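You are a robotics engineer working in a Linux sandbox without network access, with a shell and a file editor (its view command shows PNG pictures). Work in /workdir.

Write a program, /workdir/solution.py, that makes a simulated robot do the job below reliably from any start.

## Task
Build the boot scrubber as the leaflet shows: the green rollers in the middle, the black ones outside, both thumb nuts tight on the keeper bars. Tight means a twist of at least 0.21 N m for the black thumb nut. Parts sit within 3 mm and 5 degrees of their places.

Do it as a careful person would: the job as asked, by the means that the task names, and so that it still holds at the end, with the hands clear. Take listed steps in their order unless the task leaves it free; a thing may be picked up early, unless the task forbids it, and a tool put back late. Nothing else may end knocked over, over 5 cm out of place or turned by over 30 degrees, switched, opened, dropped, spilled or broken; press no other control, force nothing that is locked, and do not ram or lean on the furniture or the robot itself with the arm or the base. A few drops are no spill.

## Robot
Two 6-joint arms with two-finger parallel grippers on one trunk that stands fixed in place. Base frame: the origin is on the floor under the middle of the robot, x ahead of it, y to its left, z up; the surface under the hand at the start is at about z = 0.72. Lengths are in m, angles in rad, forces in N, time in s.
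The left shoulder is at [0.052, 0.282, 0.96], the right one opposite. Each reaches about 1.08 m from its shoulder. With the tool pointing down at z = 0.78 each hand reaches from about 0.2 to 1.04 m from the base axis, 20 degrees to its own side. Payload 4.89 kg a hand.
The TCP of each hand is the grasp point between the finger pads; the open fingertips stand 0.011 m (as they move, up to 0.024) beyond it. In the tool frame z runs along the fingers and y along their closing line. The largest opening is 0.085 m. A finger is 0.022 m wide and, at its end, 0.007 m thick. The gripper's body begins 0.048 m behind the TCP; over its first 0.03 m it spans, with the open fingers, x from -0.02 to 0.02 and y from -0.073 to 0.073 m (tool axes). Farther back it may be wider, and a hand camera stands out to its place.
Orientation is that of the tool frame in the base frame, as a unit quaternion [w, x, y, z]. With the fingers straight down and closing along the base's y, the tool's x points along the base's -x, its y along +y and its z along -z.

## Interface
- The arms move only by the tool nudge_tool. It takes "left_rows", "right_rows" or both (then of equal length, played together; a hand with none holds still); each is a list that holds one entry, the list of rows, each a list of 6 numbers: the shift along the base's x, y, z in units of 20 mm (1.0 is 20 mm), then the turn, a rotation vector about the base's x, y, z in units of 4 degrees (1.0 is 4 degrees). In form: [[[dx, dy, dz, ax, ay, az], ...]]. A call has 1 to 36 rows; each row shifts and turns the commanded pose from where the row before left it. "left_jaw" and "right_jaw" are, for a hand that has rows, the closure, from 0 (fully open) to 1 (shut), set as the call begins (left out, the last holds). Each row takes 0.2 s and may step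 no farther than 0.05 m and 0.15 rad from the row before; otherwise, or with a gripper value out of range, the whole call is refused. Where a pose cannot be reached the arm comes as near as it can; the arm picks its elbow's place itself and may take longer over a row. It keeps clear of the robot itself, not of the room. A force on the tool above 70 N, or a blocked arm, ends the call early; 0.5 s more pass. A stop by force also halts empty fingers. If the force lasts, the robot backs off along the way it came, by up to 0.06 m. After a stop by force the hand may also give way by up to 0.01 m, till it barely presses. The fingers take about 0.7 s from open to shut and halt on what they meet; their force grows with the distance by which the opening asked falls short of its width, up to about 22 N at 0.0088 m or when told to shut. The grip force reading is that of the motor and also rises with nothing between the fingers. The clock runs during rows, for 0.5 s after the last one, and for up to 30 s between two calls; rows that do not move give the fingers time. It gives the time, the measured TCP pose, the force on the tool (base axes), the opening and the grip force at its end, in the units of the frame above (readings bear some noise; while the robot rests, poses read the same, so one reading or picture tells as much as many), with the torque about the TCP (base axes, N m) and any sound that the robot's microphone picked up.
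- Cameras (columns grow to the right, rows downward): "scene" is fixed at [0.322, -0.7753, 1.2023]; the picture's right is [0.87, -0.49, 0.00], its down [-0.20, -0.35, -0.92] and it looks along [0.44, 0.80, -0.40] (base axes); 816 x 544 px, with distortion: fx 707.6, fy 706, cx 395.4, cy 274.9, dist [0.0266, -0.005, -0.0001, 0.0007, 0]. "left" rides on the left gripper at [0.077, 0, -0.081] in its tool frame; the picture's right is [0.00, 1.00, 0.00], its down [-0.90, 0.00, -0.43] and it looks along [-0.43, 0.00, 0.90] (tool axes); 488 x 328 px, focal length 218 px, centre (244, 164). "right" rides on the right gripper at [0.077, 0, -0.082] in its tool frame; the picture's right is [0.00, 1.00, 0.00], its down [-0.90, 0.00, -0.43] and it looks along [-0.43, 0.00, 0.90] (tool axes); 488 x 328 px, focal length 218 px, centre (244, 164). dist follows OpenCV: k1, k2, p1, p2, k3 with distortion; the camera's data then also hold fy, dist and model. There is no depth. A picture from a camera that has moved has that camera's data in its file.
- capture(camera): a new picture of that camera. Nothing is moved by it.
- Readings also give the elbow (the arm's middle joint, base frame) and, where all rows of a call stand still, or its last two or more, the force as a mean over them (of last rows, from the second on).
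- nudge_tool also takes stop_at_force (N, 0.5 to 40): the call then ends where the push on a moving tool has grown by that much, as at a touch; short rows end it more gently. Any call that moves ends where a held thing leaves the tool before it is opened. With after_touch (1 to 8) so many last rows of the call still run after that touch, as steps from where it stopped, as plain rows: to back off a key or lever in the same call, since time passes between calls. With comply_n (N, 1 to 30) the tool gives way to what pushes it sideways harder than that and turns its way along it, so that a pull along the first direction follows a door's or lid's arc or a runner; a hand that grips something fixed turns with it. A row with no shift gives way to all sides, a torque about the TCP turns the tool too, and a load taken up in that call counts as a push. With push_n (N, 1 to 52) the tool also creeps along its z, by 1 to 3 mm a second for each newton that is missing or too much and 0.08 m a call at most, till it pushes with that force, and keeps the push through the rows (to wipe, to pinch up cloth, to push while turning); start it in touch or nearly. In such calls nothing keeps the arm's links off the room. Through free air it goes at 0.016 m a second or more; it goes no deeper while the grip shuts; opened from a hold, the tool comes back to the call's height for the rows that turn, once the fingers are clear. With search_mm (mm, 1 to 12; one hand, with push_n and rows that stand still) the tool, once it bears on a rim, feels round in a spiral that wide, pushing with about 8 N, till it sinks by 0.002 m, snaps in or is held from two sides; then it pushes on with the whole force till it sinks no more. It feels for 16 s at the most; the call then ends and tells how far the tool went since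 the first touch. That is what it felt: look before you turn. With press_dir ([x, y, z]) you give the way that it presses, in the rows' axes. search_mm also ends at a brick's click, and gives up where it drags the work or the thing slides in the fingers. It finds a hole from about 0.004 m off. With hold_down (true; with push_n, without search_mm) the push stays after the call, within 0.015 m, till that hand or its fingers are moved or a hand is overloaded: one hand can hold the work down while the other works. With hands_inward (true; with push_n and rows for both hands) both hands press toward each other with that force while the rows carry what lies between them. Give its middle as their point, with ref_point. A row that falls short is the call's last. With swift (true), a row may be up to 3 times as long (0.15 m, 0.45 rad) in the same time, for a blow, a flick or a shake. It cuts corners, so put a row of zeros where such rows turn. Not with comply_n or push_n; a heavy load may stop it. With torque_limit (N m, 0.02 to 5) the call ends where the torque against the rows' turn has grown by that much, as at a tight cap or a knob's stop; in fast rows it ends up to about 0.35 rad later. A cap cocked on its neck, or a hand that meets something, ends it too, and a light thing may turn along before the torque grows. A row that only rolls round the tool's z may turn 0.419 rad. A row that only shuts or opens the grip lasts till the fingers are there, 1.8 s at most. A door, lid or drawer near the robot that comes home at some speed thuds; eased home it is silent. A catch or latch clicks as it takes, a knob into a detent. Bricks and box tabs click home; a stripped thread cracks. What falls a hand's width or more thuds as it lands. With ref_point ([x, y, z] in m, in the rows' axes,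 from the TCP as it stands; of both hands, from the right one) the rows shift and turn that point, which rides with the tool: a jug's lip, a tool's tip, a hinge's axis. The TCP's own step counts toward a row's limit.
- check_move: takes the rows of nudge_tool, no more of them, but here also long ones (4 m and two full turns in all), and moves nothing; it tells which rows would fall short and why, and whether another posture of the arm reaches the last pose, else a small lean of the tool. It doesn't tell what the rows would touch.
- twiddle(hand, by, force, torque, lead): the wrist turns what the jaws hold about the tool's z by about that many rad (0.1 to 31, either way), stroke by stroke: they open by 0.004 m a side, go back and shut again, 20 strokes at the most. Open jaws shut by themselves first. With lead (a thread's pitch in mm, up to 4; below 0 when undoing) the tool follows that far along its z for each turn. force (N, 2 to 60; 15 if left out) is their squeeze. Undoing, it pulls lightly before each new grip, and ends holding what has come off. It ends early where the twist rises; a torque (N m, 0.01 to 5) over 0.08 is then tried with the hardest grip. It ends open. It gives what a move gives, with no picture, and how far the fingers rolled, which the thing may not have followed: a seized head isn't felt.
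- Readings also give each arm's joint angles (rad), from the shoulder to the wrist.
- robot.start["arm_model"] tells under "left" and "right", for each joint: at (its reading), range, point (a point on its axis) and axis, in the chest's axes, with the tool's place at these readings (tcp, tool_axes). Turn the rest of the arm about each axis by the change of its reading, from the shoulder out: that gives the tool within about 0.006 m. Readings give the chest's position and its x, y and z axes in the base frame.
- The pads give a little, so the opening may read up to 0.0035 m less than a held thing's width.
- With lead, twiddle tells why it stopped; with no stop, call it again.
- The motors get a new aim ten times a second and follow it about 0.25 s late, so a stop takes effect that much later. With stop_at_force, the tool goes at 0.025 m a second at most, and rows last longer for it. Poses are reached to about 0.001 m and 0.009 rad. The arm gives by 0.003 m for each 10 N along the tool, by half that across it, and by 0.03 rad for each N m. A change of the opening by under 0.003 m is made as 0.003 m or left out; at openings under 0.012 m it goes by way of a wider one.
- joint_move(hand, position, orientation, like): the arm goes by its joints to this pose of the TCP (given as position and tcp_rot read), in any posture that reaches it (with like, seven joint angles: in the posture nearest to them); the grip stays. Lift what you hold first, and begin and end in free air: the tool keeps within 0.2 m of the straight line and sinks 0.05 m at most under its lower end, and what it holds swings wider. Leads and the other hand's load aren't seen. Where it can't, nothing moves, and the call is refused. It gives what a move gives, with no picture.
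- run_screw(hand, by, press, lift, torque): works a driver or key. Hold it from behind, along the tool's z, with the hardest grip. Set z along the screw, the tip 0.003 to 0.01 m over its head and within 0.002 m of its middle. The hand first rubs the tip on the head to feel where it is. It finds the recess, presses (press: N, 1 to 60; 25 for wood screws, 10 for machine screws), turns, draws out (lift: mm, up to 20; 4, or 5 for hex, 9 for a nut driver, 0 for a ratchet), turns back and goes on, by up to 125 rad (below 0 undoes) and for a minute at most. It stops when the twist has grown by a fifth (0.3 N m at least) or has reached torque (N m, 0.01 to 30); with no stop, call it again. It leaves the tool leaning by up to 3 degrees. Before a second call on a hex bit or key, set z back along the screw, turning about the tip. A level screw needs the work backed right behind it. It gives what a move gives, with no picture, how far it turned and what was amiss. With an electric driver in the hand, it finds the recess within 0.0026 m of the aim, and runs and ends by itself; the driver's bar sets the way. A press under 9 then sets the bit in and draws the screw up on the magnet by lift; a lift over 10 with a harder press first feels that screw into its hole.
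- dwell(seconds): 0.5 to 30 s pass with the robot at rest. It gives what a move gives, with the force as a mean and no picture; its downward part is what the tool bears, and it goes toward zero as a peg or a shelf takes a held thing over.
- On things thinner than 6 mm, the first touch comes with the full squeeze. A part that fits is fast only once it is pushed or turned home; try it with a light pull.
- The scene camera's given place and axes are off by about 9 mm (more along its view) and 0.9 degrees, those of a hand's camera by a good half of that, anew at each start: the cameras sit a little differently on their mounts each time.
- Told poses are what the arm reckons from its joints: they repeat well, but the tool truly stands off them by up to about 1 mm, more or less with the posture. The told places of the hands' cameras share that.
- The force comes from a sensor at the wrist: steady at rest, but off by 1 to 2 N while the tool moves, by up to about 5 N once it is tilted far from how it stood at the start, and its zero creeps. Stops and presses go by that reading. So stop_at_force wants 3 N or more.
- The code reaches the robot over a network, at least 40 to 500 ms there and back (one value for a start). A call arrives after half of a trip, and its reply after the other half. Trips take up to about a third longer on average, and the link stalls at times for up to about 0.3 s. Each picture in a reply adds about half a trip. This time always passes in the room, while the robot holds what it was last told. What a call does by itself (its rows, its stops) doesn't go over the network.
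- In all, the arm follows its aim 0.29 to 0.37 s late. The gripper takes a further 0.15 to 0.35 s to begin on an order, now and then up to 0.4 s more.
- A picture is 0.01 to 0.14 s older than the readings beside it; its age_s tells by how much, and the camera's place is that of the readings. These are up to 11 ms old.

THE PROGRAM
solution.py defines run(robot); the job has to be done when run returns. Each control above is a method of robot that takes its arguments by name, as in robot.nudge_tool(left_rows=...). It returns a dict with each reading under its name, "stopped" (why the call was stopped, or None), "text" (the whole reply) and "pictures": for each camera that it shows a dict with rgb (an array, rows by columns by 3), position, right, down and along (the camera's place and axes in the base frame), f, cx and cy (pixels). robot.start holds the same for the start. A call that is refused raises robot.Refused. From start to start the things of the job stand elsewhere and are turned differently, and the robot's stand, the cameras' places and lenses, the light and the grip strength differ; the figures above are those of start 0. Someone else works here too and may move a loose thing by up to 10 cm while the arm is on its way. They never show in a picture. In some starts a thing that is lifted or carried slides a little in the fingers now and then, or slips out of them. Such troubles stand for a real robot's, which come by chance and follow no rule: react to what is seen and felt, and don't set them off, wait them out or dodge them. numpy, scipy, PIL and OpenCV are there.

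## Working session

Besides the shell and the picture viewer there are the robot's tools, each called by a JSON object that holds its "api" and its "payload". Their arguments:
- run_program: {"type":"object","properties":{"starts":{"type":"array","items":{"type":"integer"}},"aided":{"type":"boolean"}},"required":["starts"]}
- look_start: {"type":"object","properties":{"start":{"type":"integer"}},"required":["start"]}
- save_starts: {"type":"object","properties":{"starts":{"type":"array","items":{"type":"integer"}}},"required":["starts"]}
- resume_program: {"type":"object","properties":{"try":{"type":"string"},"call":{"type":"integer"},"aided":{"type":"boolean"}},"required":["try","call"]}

Start 0 reads:
time_s: 0.0
left_position: [0.5987, 0.2528, 1.0823]
left_tcp_rot: [0.0, 0.0, 1.0, 0.0]
left_contact_force: [0.0, 0.0, 0.0]
left_ft_torque: [0.0, 0.0, 0.0]
left_gripper_width: 0.0852
left_gripper_force: 0.1
left_joint angles: [0.061, 0.141, 0.0, 1.574, 1.716, 1.571, 0.061]
left_elbow: [0.1189, 0.409, 1.3809]
right_position: [0.6509, -0.2797, 1.0483]
right_tcp_rot: [0.0, 0.001, 1.0, 0.0]
right_contact_force: [0.0, 0.0, 0.0]
right_ft_torque: [0.0, 0.0, 0.0]
right_gripper_width: 0.0852
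right_gripper_force: 0.0
right_joint angles: [0.01, 0.258, 0.0, 1.518, 1.778, 1.571, 0.012]
right_elbow: [0.169, -0.4119, 1.3709]
chest position: [0.0, 0.0, 0.9599]
chest axes: [[1.0, -0.0004, 0.0], [0.0004, 1.0, 0.0], [0.0, 0.0, 1.0]]
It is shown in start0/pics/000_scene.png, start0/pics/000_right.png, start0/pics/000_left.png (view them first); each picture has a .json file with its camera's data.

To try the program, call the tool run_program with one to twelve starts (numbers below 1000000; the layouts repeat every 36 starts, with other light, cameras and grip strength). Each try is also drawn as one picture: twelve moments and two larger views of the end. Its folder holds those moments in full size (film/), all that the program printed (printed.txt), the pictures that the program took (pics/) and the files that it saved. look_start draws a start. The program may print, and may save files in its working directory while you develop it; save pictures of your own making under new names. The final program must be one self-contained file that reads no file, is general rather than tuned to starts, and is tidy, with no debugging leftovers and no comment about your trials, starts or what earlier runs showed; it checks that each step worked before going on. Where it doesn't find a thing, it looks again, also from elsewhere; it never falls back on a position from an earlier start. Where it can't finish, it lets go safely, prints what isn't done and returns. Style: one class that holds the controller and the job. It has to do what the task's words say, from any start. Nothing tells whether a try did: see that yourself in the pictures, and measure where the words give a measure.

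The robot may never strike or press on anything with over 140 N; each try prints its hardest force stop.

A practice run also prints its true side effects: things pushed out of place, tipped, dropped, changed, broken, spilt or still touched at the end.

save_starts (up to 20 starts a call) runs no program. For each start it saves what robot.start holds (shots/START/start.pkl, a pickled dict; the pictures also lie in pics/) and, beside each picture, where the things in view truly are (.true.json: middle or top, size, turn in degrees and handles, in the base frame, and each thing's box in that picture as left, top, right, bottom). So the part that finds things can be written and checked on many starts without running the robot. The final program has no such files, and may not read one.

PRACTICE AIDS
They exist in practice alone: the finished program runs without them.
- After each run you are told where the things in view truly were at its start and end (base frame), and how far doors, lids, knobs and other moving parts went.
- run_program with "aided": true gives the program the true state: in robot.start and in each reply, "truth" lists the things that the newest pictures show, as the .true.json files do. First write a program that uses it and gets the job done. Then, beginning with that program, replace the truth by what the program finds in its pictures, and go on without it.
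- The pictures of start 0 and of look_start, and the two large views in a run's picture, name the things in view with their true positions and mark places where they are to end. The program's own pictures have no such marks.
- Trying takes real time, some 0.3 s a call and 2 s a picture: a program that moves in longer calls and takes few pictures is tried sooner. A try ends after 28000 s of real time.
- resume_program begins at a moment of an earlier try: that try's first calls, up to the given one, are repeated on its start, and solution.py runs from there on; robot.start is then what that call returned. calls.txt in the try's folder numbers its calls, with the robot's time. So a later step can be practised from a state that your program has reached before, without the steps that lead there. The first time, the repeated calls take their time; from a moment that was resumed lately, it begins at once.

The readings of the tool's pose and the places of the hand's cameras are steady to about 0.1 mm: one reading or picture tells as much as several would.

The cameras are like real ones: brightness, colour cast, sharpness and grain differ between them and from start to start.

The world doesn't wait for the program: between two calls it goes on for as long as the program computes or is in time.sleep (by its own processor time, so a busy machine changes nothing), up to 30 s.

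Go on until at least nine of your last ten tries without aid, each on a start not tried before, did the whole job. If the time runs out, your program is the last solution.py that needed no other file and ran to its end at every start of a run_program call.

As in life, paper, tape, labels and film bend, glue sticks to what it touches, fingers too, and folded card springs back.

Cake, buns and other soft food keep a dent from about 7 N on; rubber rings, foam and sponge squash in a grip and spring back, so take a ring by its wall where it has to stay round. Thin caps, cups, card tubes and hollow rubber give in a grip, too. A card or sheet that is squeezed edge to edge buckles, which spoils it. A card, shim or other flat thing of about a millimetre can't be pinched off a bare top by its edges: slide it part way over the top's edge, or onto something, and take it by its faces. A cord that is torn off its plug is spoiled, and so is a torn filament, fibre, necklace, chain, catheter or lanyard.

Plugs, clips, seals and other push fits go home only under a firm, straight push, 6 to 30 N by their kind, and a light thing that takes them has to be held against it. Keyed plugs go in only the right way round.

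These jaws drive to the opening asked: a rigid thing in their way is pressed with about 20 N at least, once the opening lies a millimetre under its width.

```bash
cd /workdir; ls -laR . | head -50; cat start0/pics/*.json; nproc; free -g; python3 -c "import cv2, scipy, numpy; print(cv2.__version__, scipy.__version__, numpy.__version__)"; pip list 2>/dev/null
```

```text
.:
total 16
drwxr-xr-x  4 agent agent 4096 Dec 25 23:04 .
drwxr-xr-x 22 root  root  4096 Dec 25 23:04 ..
drwxr-xr-x  2 agent agent 4096 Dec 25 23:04 pics
drwxr-xr-x  3 agent agent 4096 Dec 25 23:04 start0

./pics:
total 8
drwxr-xr-x 2 agent agent 4096 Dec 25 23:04 .
drwxr-xr-x 4 agent agent 4096 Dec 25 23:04 ..

./start0:
total 12
drwxr-xr-x 3 agent agent 4096 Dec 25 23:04 .
drwxr-xr-x 4 agent agent 4096 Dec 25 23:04 ..
drwxr-xr-x 2 agent agent 4096 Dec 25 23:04 pics

./start0/pics:
total 1116
drwxr-xr-x 2 agent agent   4096 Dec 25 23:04 .
drwxr-xr-x 3 agent agent   4096 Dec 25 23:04 ..
-rw-r--r-- 1 agent agent    197 Jan  1  1970 000_left.json
-rw-r--r-- 1 agent agent 218943 Jan  1  1970 000_left.png
-rw-r--r-- 1 agent agent    196 Jan  1  1970 000_right.json
-rw-r--r-- 1 agent agent 246576 Jan  1  1970 000_right.png
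-rw-r--r-- 1 agent agent    272 Jan  1  1970 000_scene.json
-rw-r--r-- 1 agent agent 648090 Jan  1  1970 000_scene.png
{"position": [0.5212, 0.2537, 1.1643], "right": [0.0012, 1.0, -0.0011], "down": [0.9026, -0.0006, 0.4303], "along": [0.4303, -0.0015, -0.9026], "f": 217.8, "cx": 244.0, "cy": 164.0, "age_s": 0.023}{"position": [0.573, -0.2785, 1.1284], "right": [0.0016, 1.0, -0.0007], "down": [0.9027, -0.0011, 0.4301], "along": [0.4301, -0.0013, -0.9027], "f": 217.8, "cx": 244.0, "cy": 164.0, "age_s": 0.04}{"position": [0.322, -0.7753, 1.2023], "right": [0.8739, -0.486, 0.0], "down": [-0.1956, -0.3518, -0.9154], "along": [0.4449, 0.8, -0.4025], "f": 707.6, "cx": 395.4, "cy": 274.9, "fy": 706.0, "dist": [0.0266, -0.005, -0.0001, 0.0007, 0], "model": "radial", "age_s": 0.043}2
               total        used        free      shared  buff/cache   available
Mem:               3           0           3           0           0           3
Swap:              0           0           0
4.12.0 1.16.1 2.3.5
```

View /workdir/start0/pics/000_scene.png

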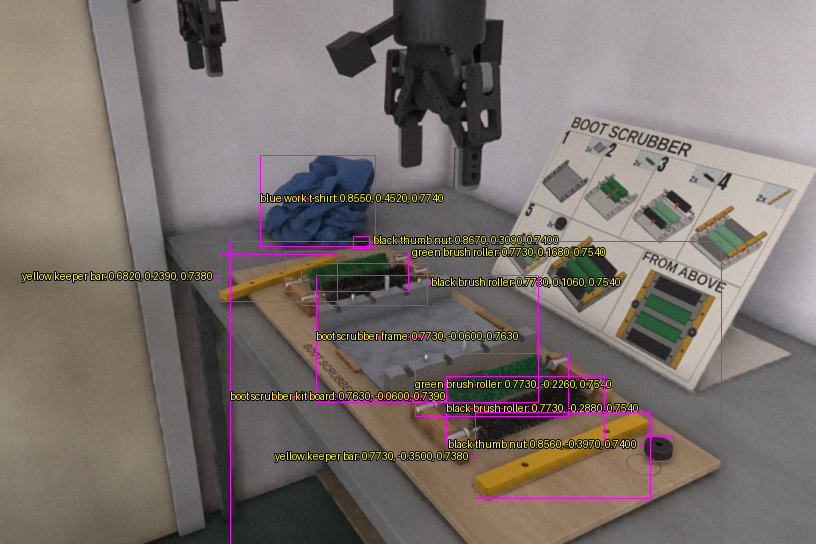

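View /workdir/start0/pics/000_left.png

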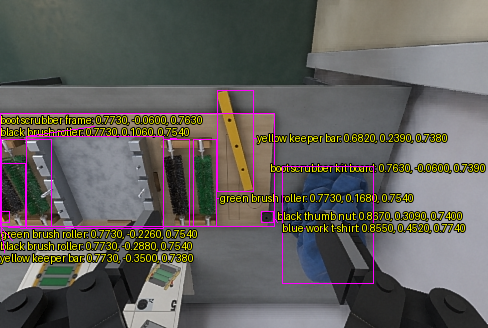

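View /workdir/start0/pics/000_right.png

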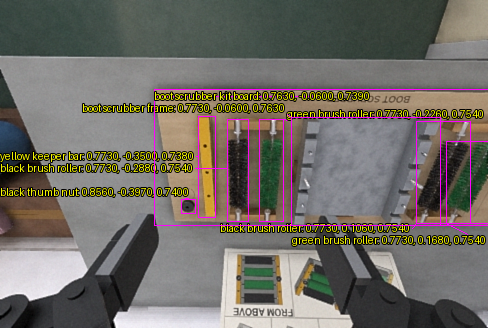

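{"api": "save_starts", "payload": {"starts": [0,1,2,3,4,5,6,7,8,9,10,11,12,13,14,15,16,17,18,19]}}

```text
shots/0: start.pkl, pics/000_scene.true.json, pics/000_right.true.json, pics/000_left.true.json
shots/1: start.pkl, pics/000_scene.true.json, pics/000_right.true.json, pics/000_left.true.json
shots/2: start.pkl, pics/000_scene.true.json, pics/000_right.true.json, pics/000_left.true.json
shots/3: start.pkl, pics/000_scene.true.json, pics/000_right.true.json, pics/000_left.true.json
shots/4: start.pkl, pics/000_scene.true.json, pics/000_right.true.json, pics/000_left.true.json
shots/5: start.pkl, pics/000_scene.true.json, pics/000_right.true.json, pics/000_left.true.json
shots/6: start.pkl, pics/000_scene.true.json, pics/000_right.true.json, pics/000_left.true.json
shots/7: start.pkl, pics/000_scene.true.json, pics/000_right.true.json, pics/000_left.true.json
shots/8: start.pkl, pics/000_scene.true.json, pics/000_right.true.json, pics/000_left.true.json
shots/9: start.pkl, pics/000_scene.true.json, pics/000_right.true.json, pics/000_left.true.json
shots/10: start.pkl, pics/000_scene.true.json, pics/000_right.true.json, pics/000_left.true.json
shots/11: start.pkl, pics/000_scene.true.json, pics/000_right.true.json, pics/000_left.true.json
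shots/12: start.pkl, pics/000_scene.true.json, pics/000_right.true.json, pics/000_left.true.json
shots/13: start.pkl, pics/000_scene.true.json, pics/000_right.true.json, pics/000_left.true.json
shots/14: start.pkl, pics/000_scene.true.json, pics/000_right.true.json, pics/000_left.true.json
shots/15: start.pkl, pics/000_scene.true.json, pics/000_right.true.json, pics/000_left.true.json
shots/16: start.pkl, pics/000_scene.true.json, pics/000_right.true.json, pics/000_left.true.json
shots/17: start.pkl, pics/000_scene.true.json, pics/000_right.true.json, pics/000_left.true.json
shots/18: start.pkl, pics/000_scene.true.json, pics/000_right.true.json, pics/000_left.true.json
shots/19: start.pkl, pics/000_scene.true.json, pics/000_right.true.json, pics/000_left.true.json
```

{"api": "save_starts", "payload": {"starts": [20,21,22,23,24,25,26,27,28,29,30,31,32,33,34,35]}}

```text
shots/20: start.pkl, pics/000_scene.true.json, pics/000_right.true.json, pics/000_left.true.json
shots/21: start.pkl, pics/000_scene.true.json, pics/000_right.true.json, pics/000_left.true.json
shots/22: start.pkl, pics/000_scene.true.json, pics/000_right.true.json, pics/000_left.true.json
shots/23: start.pkl, pics/000_scene.true.json, pics/000_right.true.json, pics/000_left.true.json
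shots/24: start.pkl, pics/000_scene.true.json, pics/000_right.true.json, pics/000_left.true.json
shots/25: start.pkl, pics/000_scene.true.json, pics/000_right.true.json, pics/000_left.true.json
shots/26: start.pkl, pics/000_scene.true.json, pics/000_right.true.json, pics/000_left.true.json
shots/27: start.pkl, pics/000_scene.true.json, pics/000_right.true.json, pics/000_left.true.json
shots/28: start.pkl, pics/000_scene.true.json, pics/000_right.true.json, pics/000_left.true.json
shots/29: start.pkl, pics/000_scene.true.json, pics/000_right.true.json, pics/000_left.true.json
shots/30: start.pkl, pics/000_scene.true.json, pics/000_right.true.json, pics/000_left.true.json
shots/31: start.pkl, pics/000_scene.true.json, pics/000_right.true.json, pics/000_left.true.json
shots/32: start.pkl, pics/000_scene.true.json, pics/000_right.true.json, pics/000_left.true.json
shots/33: start.pkl, pics/000_scene.true.json, pics/000_right.true.json, pics/000_left.true.json
shots/34: start.pkl, pics/000_scene.true.json, pics/000_right.true.json, pics/000_left.true.json
shots/35: start.pkl, pics/000_scene.true.json, pics/000_right.true.json, pics/000_left.true.json
```

```bash
cd /workdir; ls shots/0 shots/0/pics; cat shots/0/pics/000_scene.true.json; echo; python3 -c "
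import pickle
d=pickle.load(open('shots/0/start.pkl','rb'))
for k,v in d.items():
    if k=='pictures':
        for c,p in v.items():
            print(c,{a:(b if a!='rgb' else b.shape) for a,b in p.items()})
    else: print(k,repr(v))
"
```

```text
shots/0:
pics
start.pkl

shots/0/pics:
000_left.json
000_left.png
000_left.true.json
000_right.json
000_right.png
000_right.true.json
000_scene.json
000_scene.png
000_scene.true.json
{"time_s": 0.0, "things": [{"name": "black brush roller", "centre": [0.773, 0.106, 0.754], "size": [0.22, 0.037, 0.037], "yaw": 0.0, "tilt": 0, "foot_top_z": [0.735, 0.772], "box": [301, 263, 427, 305]}, {"name": "green brush roller", "centre": [0.773, 0.168, 0.754], "size": [0.22, 0.037, 0.037], "yaw": 0.0, "tilt": 0, "foot_top_z": [0.735, 0.772], "box": [285, 251, 408, 291]}, {"name": "green brush roller", "centre": [0.773, -0.226, 0.754], "size": [0.22, 0.037, 0.037], "yaw": 0.0, "tilt": 0, "foot_top_z": [0.735, 0.772], "box": [415, 353, 568, 416]}, {"name": "black brush roller", "centre": [0.773, -0.288, 0.754], "size": [0.22, 0.037, 0.037], "yaw": 0.0, "tilt": 0, "foot_top_z": [0.735, 0.772], "box": [446, 376, 604, 445]}, {"name": "yellow keeper bar", "centre": [0.682, 0.239, 0.738], "size": [0.02, 0.22, 0.012], "yaw": 103.0, "tilt": 0, "foot_top_z": [0.732, 0.744], "box": [219, 254, 337, 301]}, {"name": "yellow keeper bar", "centre": [0.773, -0.35, 0.738], "size": [0.02, 0.22, 0.012], "yaw": -90.0, "tilt": 0, "foot_top_z": [0.732, 0.744], "box": [475, 412, 650, 498]}, {"name": "black thumb nut", "centre": [0.867, 0.309, 0.74], "size": [0.028, 0.028, 0.016], "yaw": 6.0, "tilt": 0, "foot_top_z": [0.732, 0.748], "box": [353, 236, 369, 248]}, {"name": "black thumb nut", "centre": [0.856, -0.397, 0.74], "size": [0.028, 0.028, 0.016], "yaw": 46.0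, "tilt": 0, "foot_top_z": [0.732, 0.748], "box": [643, 436, 673, 461]}, {"name": "boot scrubber frame", "centre": [0.773, -0.06, 0.763], "size": [0.22, 0.22, 0.062], "yaw": -90.0, "tilt": 0, "foot_top_z": [0.732, 0.794], "box": [316, 275, 538, 402]}, {"name": "boot scrubber kit board", "centre": [0.763, -0.06, 0.739], "size": [0.75, 0.29, 0.038], "yaw": -90.0, "tilt": 0, "foot_top_z": [0.72, 0.758], "box": [230, 241, 721, 556]}, {"name": "blue work t-shirt", "centre": [0.855, 0.452, 0.774], "corners": [[0.933, 0.386, 0.85], [0.973, 0.528, 0.728], [0.753, 0.525, 0.722], [0.751, 0.403, 0.734]], "top_z": 0.87, "own_corners": [[0.894, 0.531, 0.722], [0.853, 0.487, 0.721], [0.801, 0.536, 0.746], [0.837, 0.53, 0.721]], "lies_open": 0.1, "neck": [0.847, 0.436, 0.813], "box": [260, 155, 375, 246]}]}
stopped None
text 'time_s: 0.0\nleft_position: [0.5987, 0.2528, 1.0823]\nleft_tcp_rot: [0.0, 0.0, 1.0, 0.0]\nleft_contact_force: [0.0, 0.0, 0.0]\nleft_ft_torque: [0.0, 0.0, 0.0]\nleft_gripper_width: 0.0852\nleft_gripper_force: 0.1\nleft_joint angles: [0.061, 0.141, 0.0, 1.574, 1.716, 1.571, 0.061]\nleft_elbow: [0.1189, 0.409, 1.3809]\nright_position: [0.6509, -0.2797, 1.0483]\nright_tcp_rot: [0.0, 0.001, 1.0, 0.0]\nright_contact_force: [0.0, 0.0, 0.0]\nright_ft_torque: [0.0, 0.0, 0.0]\nright_gripper_width: 0.0852\nright_gripper_force: 0.0\nright_joint angles: [0.01, 0.258, 0.0, 1.518, 1.778, 1.571, 0.012]\nright_elbow: [0.169, -0.4119, 1.3709]\nchest position: [0.0, 0.0, 0.9599]\nchest axes: [[1.0, -0.0004, 0.0], [0.0004, 1.0, 0.0], [0.0, 0.0, 1.0]]'
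time_s 0.0
left_position [0.5987, 0.2528, 1.0823]
left_tcp_rot [0.0, 0.0, 1.0, 0.0]
left_contact_force [0.0, 0.0, 0.0]
left_ft_torque [0.0, 0.0, 0.0]
left_gripper_width 0.0852
left_gripper_force 0.1
left_joint angles [0.061, 0.141, 0.0, 1.574, 1.716, 1.571, 0.061]
left_elbow [0.1189, 0.409, 1.3809]
right_position [0.6509, -0.2797, 1.0483]
right_tcp_rot [0.0, 0.001, 1.0, 0.0]
right_contact_force [0.0, 0.0, 0.0]
right_ft_torque [0.0, 0.0, 0.0]
right_gripper_width 0.0852
right_gripper_force 0.0
right_joint angles [0.01, 0.258, 0.0, 1.518, 1.778, 1.571, 0.012]
right_elbow [0.169, -0.4119, 1.3709]
chest position [0.0, 0.0, 0.9599]
chest axes [[1.0, -0.0004, 0.0], [0.0004, 1.0, 0.0], [0.0, 0.0, 1.0]]
scene {'position': array([ 0.322 , -0.7753,  1.2023]), 'right': array([ 0.8739, -0.486 ,  0.    ]), 'down': array([-0.1956, -0.3518, -0.9154]), 'along': array([ 0.4449,  0.8   , -0.4025]), 'f': 707.6, 'cx': 395.4, 'cy': 274.9, 'fy': 706.0, 'dist': array([ 0.0266, -0.005 , -0.0001,  0.0007,  0.    ]), 'model': 'radial', 'age_s': 0.043, 'rgb': (544, 816, 3)}
right {'position': array([ 0.573 , -0.2785,  1.1284]), 'right': array([ 1.6e-03,  1.0e+00, -7.0e-04]), 'down': array([ 0.9027, -0.0011,  0.4301]), 'along': array([ 0.4301, -0.0013, -0.9027]), 'f': 217.8, 'cx': 244.0, 'cy': 164.0, 'age_s': 0.04, 'rgb': (328, 488, 3)}
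left {'position': array([0.5212, 0.2537, 1.1643]), 'right': array([ 0.0012,  1.    , -0.0011]), 'down': array([ 9.026e-01, -6.000e-04,  4.303e-01]), 'along': array([ 0.4303, -0.0015, -0.9026]), 'f': 217.8, 'cx': 244.0, 'cy': 164.0, 'age_s': 0.023, 'rgb': (328, 488, 3)}
arm_model {'left': {'at': [0.06074, 0.14085, 0.0, 1.57429, 1.71566, 1.57045, 0.06039], 'range': [[-2.96706, 2.96706], [-1.65806, 1.95477], [0.0, 0.0], [0.03491, 2.86234], [-1.15192, 4.76475], [-2.96706, 2.96706], [-3.05433, 3.05433]], 'point': [[0.06, 0.42, 0.0], [0.0516, 0.2823, 0.0], [0.0516, 0.2823, 0.0], [0.1192, 0.4094, 0.4208], [0.5064, 0.3859, 0.3644], [0.4987, 0.2591, 0.3644], [0.5985, 0.253, 0.2644]], 'axis': [[0.0, 0.0, -1.0], [0.0606, 0.9982, 0.0], [0.0, 0.0, 0.0], [0.0606, 0.9982, 0.0], [-0.0606, -0.9982, 0.0], [0.9982, -0.0606, 0.0004], [-0.0004, 0.0004, 1.0]], 'slides': [False, False, False, False, False, False, False], 'tcp': [0.5986, 0.2529, 0.1224], 'tool_axes': [[-1.0, 0.0003, -0.0004], [0.0003, 1.0, -0.0004], [0.0004, -0.0004, -1.0]]}, 'right': {'at': [0.01117, 0.25883, 0.0, 1.51896, 1.77762, 1.57097, 0.01152], 'range': [[-2.96706, 2.96706], [-1.65806, 1.95477], [0.0, 0.0], [0.03491, 2.86234], [-1.15192, 4.76475], [-2.96706, 2.96706], [-3.05433, 3.05433]], 'point': [[0.06, -0.42, 0.0], [0.0585, -0.282, 0.0], [0.0585, -0.282, 0.0], [0.1687, -0.4118, 0.4108], [0.5523, -0.4075, 0.3303], [0.5509, -0.2806, 0.3303], [0.6509, -0.2795, 0.2303]], 'axis': [[0.0, 0.0, 1.0], [-0.0111, 0.9999, 0.0], [0.0, 0.0, 0.0], [-0.0111, 0.9999, 0.0], [0.0111, -0.9999, 0.0], [-0.9999, -0.0111, 0.0001], [-0.0001, -0.0001, -1.0]], 'slides': [False, False, False, False, False, False, False], 'tcp': [0.6509, -0.2795, 0.0882], 'tool_axes': [[-1.0, 0.0005, 0.0001], [0.0005, 1.0, -0.0001], [-0.0001, -0.0001, -1.0]]}}
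```

```bash
cd /workdir; python3 -c "
import json,pickle
import numpy as np
for s in range(36):
    d=pickle.load(open(f'shots/{s}/start.pkl','rb'))
    th={}
    for c in ['scene','left','right']:
        for t in json.load(open(f'shots/{s}/pics/000_{c}.true.json'))['things']:
            th[(t['name'],tuple(t['centre']))]=t
    print('==',s,d['left_position'],d['right_position'],d['chest position'],d['chest axes'][0], 'scene',d['pictures']['scene']['position'])
    for k,t in sorted(th.items()):
        print('   ',t['name'],t['centre'],t.get('size'),t.get('yaw'),t.get('tilt'),t.get('foot_top_z'))
" > layouts.txt; head -150 layouts.txt
```

```text
== 0 [0.5987, 0.2528, 1.0823] [0.6509, -0.2797, 1.0483] [0.0, 0.0, 0.9599] [1.0, -0.0004, 0.0] scene [ 0.322  -0.7753  1.2023]
    black brush roller [0.773, -0.288, 0.754] [0.22, 0.037, 0.037] 0.0 0 [0.735, 0.772]
    black brush roller [0.773, 0.106, 0.754] [0.22, 0.037, 0.037] 0.0 0 [0.735, 0.772]
    black thumb nut [0.856, -0.397, 0.74] [0.028, 0.028, 0.016] 46.0 0 [0.732, 0.748]
    black thumb nut [0.867, 0.309, 0.74] [0.028, 0.028, 0.016] 6.0 0 [0.732, 0.748]
    blue work t-shirt [0.855, 0.452, 0.774] None None None None
    boot scrubber frame [0.773, -0.06, 0.763] [0.22, 0.22, 0.062] -90.0 0 [0.732, 0.794]
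    boot scrubber kit board [0.763, -0.06, 0.739] [0.75, 0.29, 0.038] -90.0 0 [0.72, 0.758]
    green brush roller [0.773, -0.226, 0.754] [0.22, 0.037, 0.037] 0.0 0 [0.735, 0.772]
    green brush roller [0.773, 0.168, 0.754] [0.22, 0.037, 0.037] 0.0 0 [0.735, 0.772]
    yellow keeper bar [0.682, 0.239, 0.738] [0.02, 0.22, 0.012] 103.0 0 [0.732, 0.744]
    yellow keeper bar [0.773, -0.35, 0.738] [0.02, 0.22, 0.012] -90.0 0 [0.732, 0.744]
== 1 [0.6328, 0.3527, 1.0526] [0.5389, -0.1526, 1.0828] [0.0001, 0.0001, 0.9601] [1.0, 0.0, 0.0] scene [ 0.3337 -0.7699  1.173 ]
    black brush roller [0.723, -0.288, 0.754] [0.22, 0.037, 0.037] 0.0 0 [0.735, 0.772]
    black brush roller [0.723, 0.106, 0.754] [0.22, 0.037, 0.037] 0.0 0 [0.735, 0.772]
    black thumb nut [0.819, -0.409, 0.74] [0.028, 0.028, 0.016] -5.0 0 [0.732, 0.748]
    black thumb nut [0.881, 0.224, 0.728] [0.028, 0.028, 0.016] 22.0 0 [0.72, 0.736]
    blue work t-shirt [0.804, 0.453, 0.774] None None None None
    boot scrubber frame [0.723, -0.06, 0.763] [0.22, 0.22, 0.062] -90.0 0 [0.732, 0.794]
    boot scrubber kit board [0.713, -0.06, 0.739] [0.75, 0.29, 0.038] -90.0 0 [0.72, 0.758]
    green brush roller [0.723, 0.168, 0.754] [0.22, 0.037, 0.037] 0.0 0 [0.735, 0.772]
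    green brush roller [0.876, -0.146, 0.738] [0.22, 0.037, 0.037] 90.0 0 [0.72, 0.757]
    yellow keeper bar [0.723, -0.35, 0.738] [0.02, 0.22, 0.012] -90.0 0 [0.732, 0.744]
    yellow keeper bar [0.752, 0.289, 0.738] [0.02, 0.22, 0.012] -91.0 0 [0.732, 0.744]
== 2 [0.6083, 0.424, 1.0264] [0.6284, -0.1274, 0.9813] [0.0001, -0.0, 0.9602] [1.0, -0.0004, 0.0] scene [ 0.2085 -0.6299  1.1159]
    black brush roller [0.873, -0.238, 0.754] [0.22, 0.037, 0.037] 0.0 0 [0.735, 0.772]
    black brush roller [0.873, 0.156, 0.754] [0.22, 0.037, 0.037] 0.0 0 [0.735, 0.772]
    black thumb nut [0.908, -0.381, 0.74] [0.028, 0.028, 0.016] -88.0 0 [0.732, 0.748]
    black thumb nut [0.938, 0.364, 0.74] [0.028, 0.028, 0.016] 180.0 0 [0.732, 0.748]
    blue work t-shirt [0.955, 0.502, 0.774] None None None None
    boot scrubber frame [0.873, -0.01, 0.763] [0.22, 0.22, 0.062] -90.0 0 [0.732, 0.794]
    boot scrubber kit board [0.863, -0.01, 0.739] [0.75, 0.29, 0.038] -90.0 0 [0.72, 0.758]
    green brush roller [0.873, -0.176, 0.754] [0.22, 0.037, 0.037] 0.0 0 [0.735, 0.772]
    green brush roller [1.035, 0.073, 0.738] [0.22, 0.037, 0.037] -89.0 30 [0.713, 0.763]
    yellow keeper bar [0.79, 0.303, 0.738] [0.02, 0.22, 0.012] -76.0 0 [0.732, 0.744]
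    yellow keeper bar [0.873, -0.3, 0.738] [0.02, 0.22, 0.012] -90.0 0 [0.732, 0.744]
== 3 [0.6191, 0.3725, 1.049] [0.6469, -0.1828, 1.0246] [0.0, 0.0, 0.9601] [1.0, -0.0004, 0.0] scene [ 0.1097 -0.6067  1.1415]
    black brush roller [0.823, -0.288, 0.754] [0.22, 0.037, 0.037] 0.0 0 [0.735, 0.772]
    black brush roller [0.823, 0.106, 0.754] [0.22, 0.037, 0.037] 0.0 0 [0.735, 0.772]
    black thumb nut [0.812, -0.465, 0.728] [0.028, 0.028, 0.016] -69.0 0 [0.72, 0.736]
    black thumb nut [0.821, 0.297, 0.74] [0.028, 0.028, 0.016] -39.0 0 [0.732, 0.748]
    blue work t-shirt [0.905, 0.452, 0.774] None None None None
    boot scrubber frame [0.823, -0.06, 0.763] [0.22, 0.22, 0.062] -90.0 0 [0.732, 0.794]
    boot scrubber kit board [0.813, -0.06, 0.739] [0.75, 0.29, 0.038] -90.0 0 [0.72, 0.758]
    green brush roller [0.823, -0.226, 0.754] [0.22, 0.037, 0.037] 0.0 0 [0.735, 0.772]
    green brush roller [0.823, 0.168, 0.754] [0.22, 0.037, 0.037] 0.0 0 [0.735, 0.772]
    yellow keeper bar [0.823, -0.35, 0.738] [0.02, 0.22, 0.012] -90.0 0 [0.732, 0.744]
    yellow keeper bar [0.823, 0.23, 0.738] [0.02, 0.22, 0.012] -90.0 0 [0.732, 0.744]
== 4 [0.5517, 0.3104, 1.062] [0.6684, -0.1744, 0.9977] [-0.0, 0.0001, 0.9598] [1.0, -0.0004, 0.0] scene [-0.0038 -0.539   1.2543]
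    black brush roller [0.723, -0.288, 0.754] [0.22, 0.037, 0.037] 0.0 0 [0.735, 0.772]
    black brush roller [0.723, 0.106, 0.754] [0.22, 0.037, 0.037] 0.0 0 [0.735, 0.772]
    black thumb nut [0.823, -0.458, 0.728] [0.028, 0.028, 0.016] -154.0 0 [0.72, 0.736]
    black thumb nut [0.842, 0.326, 0.73] [0.028, 0.028, 0.016] -100.0 39 [0.713, 0.747]
    blue work t-shirt [0.805, 0.452, 0.774] None None None None
    boot scrubber frame [0.723, -0.06, 0.763] [0.22, 0.22, 0.062] -90.0 0 [0.732, 0.794]
    boot scrubber kit board [0.713, -0.06, 0.739] [0.75, 0.29, 0.038] -90.0 0 [0.72, 0.758]
    boot scrubber leaflet [1.008, -0.011, 0.853] [0.42, 0.193, 0.265] -100.0 0 [0.72, 0.985]
    green brush roller [0.723, -0.226, 0.754] [0.22, 0.037, 0.037] 0.0 0 [0.735, 0.772]
    green brush roller [0.723, 0.168, 0.754] [0.22, 0.037, 0.037] 0.0 0 [0.735, 0.772]
    yellow keeper bar [0.682, 0.271, 0.738] [0.02, 0.22, 0.012] 103.0 0 [0.732, 0.744]
    yellow keeper bar [0.723, -0.35, 0.738] [0.02, 0.22, 0.012] -90.0 0 [0.732, 0.744]
== 5 [0.599, 0.2532, 1.0146] [0.6522, -0.2018, 0.9761] [0.0001, 0.0, 0.9599] [1.0, -0.0004, 0.0] scene [ 0.1208 -1.0862  1.2615]
    black brush roller [0.723, -0.288, 0.754] [0.22, 0.037, 0.037] 0.0 0 [0.735, 0.772]
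    black brush roller [0.723, 0.106, 0.754] [0.22, 0.037, 0.037] 0.0 0 [0.735, 0.772]
    black thumb nut [0.684, 0.307, 0.74] [0.028, 0.028, 0.016] -122.0 0 [0.732, 0.748]
    black thumb nut [0.824, -0.42, 0.74] [0.028, 0.028, 0.016] 90.0 0 [0.732, 0.748]
    blue work t-shirt [0.805, 0.452, 0.774] None None None None
    boot scrubber frame [0.723, -0.06, 0.763] [0.22, 0.22, 0.062] -90.0 0 [0.732, 0.794]
    boot scrubber kit board [0.713, -0.06, 0.739] [0.75, 0.29, 0.038] -90.0 0 [0.72, 0.758]
    boot scrubber leaflet [1.054, -0.112, 0.853] [0.42, 0.193, 0.265] -88.0 0 [0.72, 0.985]
    green brush roller [0.723, -0.226, 0.754] [0.22, 0.037, 0.037] 0.0 0 [0.735, 0.772]
    green brush roller [0.723, 0.168, 0.754] [0.22, 0.037, 0.037] 0.0 0 [0.735, 0.772]
    yellow keeper bar [0.723, -0.35, 0.738] [0.02, 0.22, 0.012] -90.0 0 [0.732, 0.744]
    yellow keeper bar [0.723, 0.23, 0.738] [0.02, 0.22, 0.012] -90.0 0 [0.732, 0.744]
== 6 [0.6062, 0.3237, 1.0476] [0.6, -0.1402, 0.9913] [0.0002, -0.0, 0.96] [1.0, -0.0004, 0.0] scene [ 0.1874 -1.0892  1.3351]
    black brush roller [0.773, -0.288, 0.754] [0.22, 0.037, 0.037] 0.0 0 [0.735, 0.772]
    black brush roller [0.773, 0.106, 0.754] [0.22, 0.037, 0.037] 0.0 0 [0.735, 0.772]
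    black thumb nut [0.691, 0.272, 0.74] [0.028, 0.028, 0.016] 128.0 0 [0.732, 0.748]
    black thumb nut [0.813, -0.456, 0.728] [0.028, 0.028, 0.016] -7.0 0 [0.72, 0.736]
    blue work t-shirt [0.855, 0.452, 0.774] None None None None
    boot scrubber frame [0.773, -0.06, 0.763] [0.22, 0.22, 0.062] -90.0 0 [0.732, 0.794]
    boot scrubber kit board [0.763, -0.06, 0.739] [0.75, 0.29, 0.038] -90.0 0 [0.72, 0.758]
    green brush roller [0.773, -0.226, 0.754] [0.22, 0.037, 0.037] 0.0 0 [0.735, 0.772]
    green brush roller [0.773, 0.168, 0.754] [0.22, 0.037, 0.037] 0.0 0 [0.735, 0.772]
    yellow keeper bar [0.75, -0.349, 0.738] [0.02, 0.22, 0.012] -86.0 0 [0.732, 0.744]
    yellow keeper bar [0.773, 0.23, 0.738] [0.02, 0.22, 0.012] -90.0 0 [0.732, 0.744]
== 7 [0.5212, 0.294, 1.0038] [0.6106, -0.1545, 0.9971] [0.0, -0.0001, 0.9598] [1.0, -0.0004, 0.0] scene [ 0.1181 -1.1038  1.3367]
    black brush roller [0.723, -0.238, 0.754] [0.22, 0.037, 0.037] 0.0 0 [0.735, 0.772]
    black brush roller [0.723, 0.156, 0.754] [0.22, 0.037, 0.037] 0.0 0 [0.735, 0.772]
    black thumb nut [0.724, -0.421, 0.728] [0.028, 0.028, 0.016] -48.0 0 [0.72, 0.736]
    black thumb nut [0.857, 0.325, 0.74] [0.028, 0.028, 0.016] 44.0 0 [0.732, 0.748]
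    blue work t-shirt [0.805, 0.502, 0.774] None None None None
    boot scrubber frame [0.723, -0.01, 0.763] [0.22, 0.22, 0.062] -90.0 0 [0.732, 0.794]
    boot scrubber kit board [0.713, -0.01, 0.739] [0.75, 0.29, 0.038] -90.0 0 [0.72, 0.758]
    green brush roller [0.723, 0.218, 0.754] [0.22, 0.037, 0.037] 0.0 0 [0.735, 0.772]
    green brush roller [0.878, -0.47, 0.739] [0.22, 0.037, 0.037] 7.0 139 [0.713, 0.765]
    yellow keeper bar [0.723, 0.28, 0.738] [0.02, 0.22, 0.012] -90.0 0 [0.732, 0.744]
    yellow keeper bar [0.734, -0.288, 0.738] [0.02, 0.22, 0.012] 89.0 0 [0.732, 0.744]
== 8 [0.6922, 0.3396, 0.9949] [0.6313, -0.2222, 1.0346] [0.0001, 0.0002, 0.9601] [1.0, -0.0004, 0.0] scene [ 0.455  -0.7803  1.2588]
    black brush roller [0.773, -0.288, 0.754] [0.22, 0.037, 0.037] 0.0 0 [0.735, 0.772]
    black brush roller [0.773, 0.106, 0.754] [0.22, 0.037, 0.037] 0.0 0 [0.735, 0.772]
    black thumb nut [0.801, -0.426, 0.74] [0.028, 0.028, 0.016] -25.0 0 [0.732, 0.748]
    black thumb nut [0.922, 0.11, 0.728] [0.028, 0.028, 0.016] 26.0 0 [0.72, 0.736]
    blue work t-shirt [0.855, 0.452, 0.774] None None None None
    boot scrubber frame [0.773, -0.06, 0.763] [0.22, 0.22, 0.062] -90.0 0 [0.732, 0.794]
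    boot scrubber kit board [0.763, -0.06, 0.739] [0.75, 0.29, 0.038] -90.0 0 [0.72, 0.758]
    green brush roller [0.773, -0.226, 0.754] [0.22, 0.037, 0.037] 0.0 0 [0.735, 0.772]
    green brush roller [0.773, 0.168, 0.754] [0.22, 0.037, 0.037] 0.0 0 [0.735, 0.772]
    yellow keeper bar [0.773, -0.35, 0.738] [0.02, 0.22, 0.012] -90.0 0 [0.732, 0.744]
    yellow keeper bar [0.831, 0.219, 0.738] [0.02, 0.22, 0.012] 94.0 0 [0.732, 0.744]
== 9 [0.553, 0.2471, 1.0571] [0.5612, -0.2287, 0.9839] [-0.0001, -0.0001, 0.9601] [1.0, -0.0004, 0.0] scene [ 0.475  -0.7899  1.2559]
    black brush roller [0.773, -0.288, 0.754] [0.22, 0.037, 0.037] 0.0 0 [0.735, 0.772]
    black brush roller [0.773, 0.106, 0.754] [0.22, 0.037, 0.037] 0.0 0 [0.735, 0.772]
    black thumb nut [0.811, -0.407, 0.74] [0.028, 0.028, 0.016] 154.0 0 [0.732, 0.748]
    black thumb nut [0.923, 0.066, 0.728] [0.028, 0.028, 0.016] -76.0 0 [0.72, 0.736]
    boot scrubber frame [0.773, -0.06, 0.763] [0.22, 0.22, 0.062] -90.0 0 [0.732, 0.794]
    boot scrubber kit board [0.763, -0.06, 0.739] [0.75, 0.29, 0.038] -90.0 0 [0.72, 0.758]
    green brush roller [0.773, -0.226, 0.754] [0.22, 0.037, 0.037] 0.0 0 [0.735, 0.772]
    green brush roller [0.773, 0.168, 0.754] [0.22, 0.037, 0.037] 0.0 0 [0.735, 0.772]
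    yellow keeper bar [0.695, 0.268, 0.738] [0.02, 0.22, 0.012] 60.0 0 [0.732, 0.744]
    yellow keeper bar [0.773, -0.35, 0.738] [0.02, 0.22, 0.012] -90.0 0 [0.732, 0.744]
== 10 [0.6578, 0.3811, 0.9883] [0.5312, -0.1788, 1.0815] [-0.0001, -0.0002, 0.9602] [1.0, 0.0, 0.0] scene [ 0.0845 -1.0126  1.3358]
    black brush roller [0.723, -0.238, 0.754] [0.22, 0.037, 0.037] 0.0 0 [0.735, 0.772]
    black brush roller [0.723, 0.156, 0.754] [0.22, 0.037, 0.037] 0.0 0 [0.735, 0.772]
    black thumb nut [0.729, -0.419, 0.728] [0.028, 0.028, 0.016] 14.0 0 [0.72, 0.736]
    black thumb nut [0.804, 0.354, 0.74] [0.028, 0.028, 0.016] -88.0 0 [0.732, 0.748]
    blue work t-shirt [0.804, 0.503, 0.774] None None None None
    boot scrubber frame [0.723, -0.01, 0.763] [0.22, 0.22, 0.062] -90.0 0 [0.732, 0.794]
    boot scrubber kit board [0.713, -0.01, 0.739] [0.75, 0.29, 0.038] -90.0 0 [0.72, 0.758]
    green brush roller [0.723, -0.176, 0.754] [0.22, 0.037, 0.037] 0.0 0 [0.735, 0.772]
    green brush roller [0.723, 0.218, 0.754] [0.22, 0.037, 0.037] 0.0 0 [0.735, 0.772]
    yellow keeper bar [0.656, 0.277, 0.738] [0.02, 0.22, 0.012] 92.0 0 [0.732, 0.744]
    yellow keeper bar [0.723, -0.3, 0.738] [0.02, 0.22, 0.012] -90.0 0 [0.732, 0.744]
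== 11 [0.5539, 0.388, 0.9898] [0.4241, -0.5647, 1.1113] [0.0001, -0.0, 0.9599] [1.0, -0.0004, 0.0] scene [-0.3999 -1.9177  1.6948]
    black brush roller [0.823, -0.238, 0.754] [0.22, 0.037, 0.037] 0.0 0 [0.735, 0.772]
    black brush roller [0.823, 0.156, 0.754] [0.22, 0.037, 0.037] 0.0 0 [0.735, 0.772]
    black thumb nut [0.852, -0.344, 0.74] [0.028, 0.028, 0.016] 48.0 0 [0.732, 0.748]
    black thumb nut [0.869, 0.361, 0.74] [0.028, 0.028, 0.016] 25.0 0 [0.732, 0.748]
    blue work t-shirt [0.905, 0.502, 0.774] None None None None
    green brush roller [0.823, -0.176, 0.754] [0.22, 0.037, 0.037] 0.0 0 [0.735, 0.772]
    green brush roller [0.823, 0.218, 0.754] [0.22, 0.037, 0.037] 0.0 0 [0.735, 0.772]
    yellow keeper bar [0.823, -0.3, 0.738] [0.02, 0.22, 0.012] -90.0 0 [0.732, 0.744]
    yellow keeper bar [0.935, 0.265, 0.738] [0.02, 0.22, 0.012] -91.0 0 [0.732, 0.744]
== 12 [0.6285, 0.3418, 0.9782] [0.5554, -0.0755, 1.0568] [0.0001, -0.0002, 0.9601] [1.0, -0.0004, 0.0] scene [-0.0145 -0.5329  1.1926]
    black brush roller [0.723, -0.238, 0.754] [0.22, 0.037, 0.037] 0.0 0 [0.735, 0.772]
    black brush roller [0.723, 0.156, 0.754] [0.22, 0.037, 0.037] 0.0 0 [0.735, 0.772]
    black thumb nut [0.661, 0.348, 0.74] [0.028, 0.028, 0.016] -165.0 0 [0.732, 0.748]
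    black thumb nut [0.808, -0.379, 0.74] [0.028, 0.028, 0.016] -33.0 0 [0.732, 0.748]
    blue work t-shirt [0.805, 0.502, 0.774] None None None None
    boot scrubber frame [0.723, -0.01, 0.763] [0.22, 0.22, 0.062] -90.0 0 [0.732, 0.794]
```

```bash
cd /workdir; mkdir -p view; python3 -c "
import cv2,numpy as np
for k in range(3):
    ims=[]
    for s in range(12*k,12*k+12):
        im=cv2.imread(f'shots/{s}/pics/000_scene.png'); im=cv2.resize(im,(612,408),interpolation=cv2.INTER_AREA)
        cv2.putText(im,str(s),(10,30),0,1,(0,0,255),2); ims.append(im)
    cv2.imwrite(f'view/scenes{k}.png',np.vstack([np.hstack(ims[i*3:i*3+3]) for i in range(4)]))
im=cv2.imread('shots/0/pics/000_scene.png')
cv2.imwrite('view/s0big.png',cv2.resize(im[100:544,200:816],None,fx=3,fy=3,interpolation=cv2.INTER_CUBIC))
"
```

```text
(no output)
```

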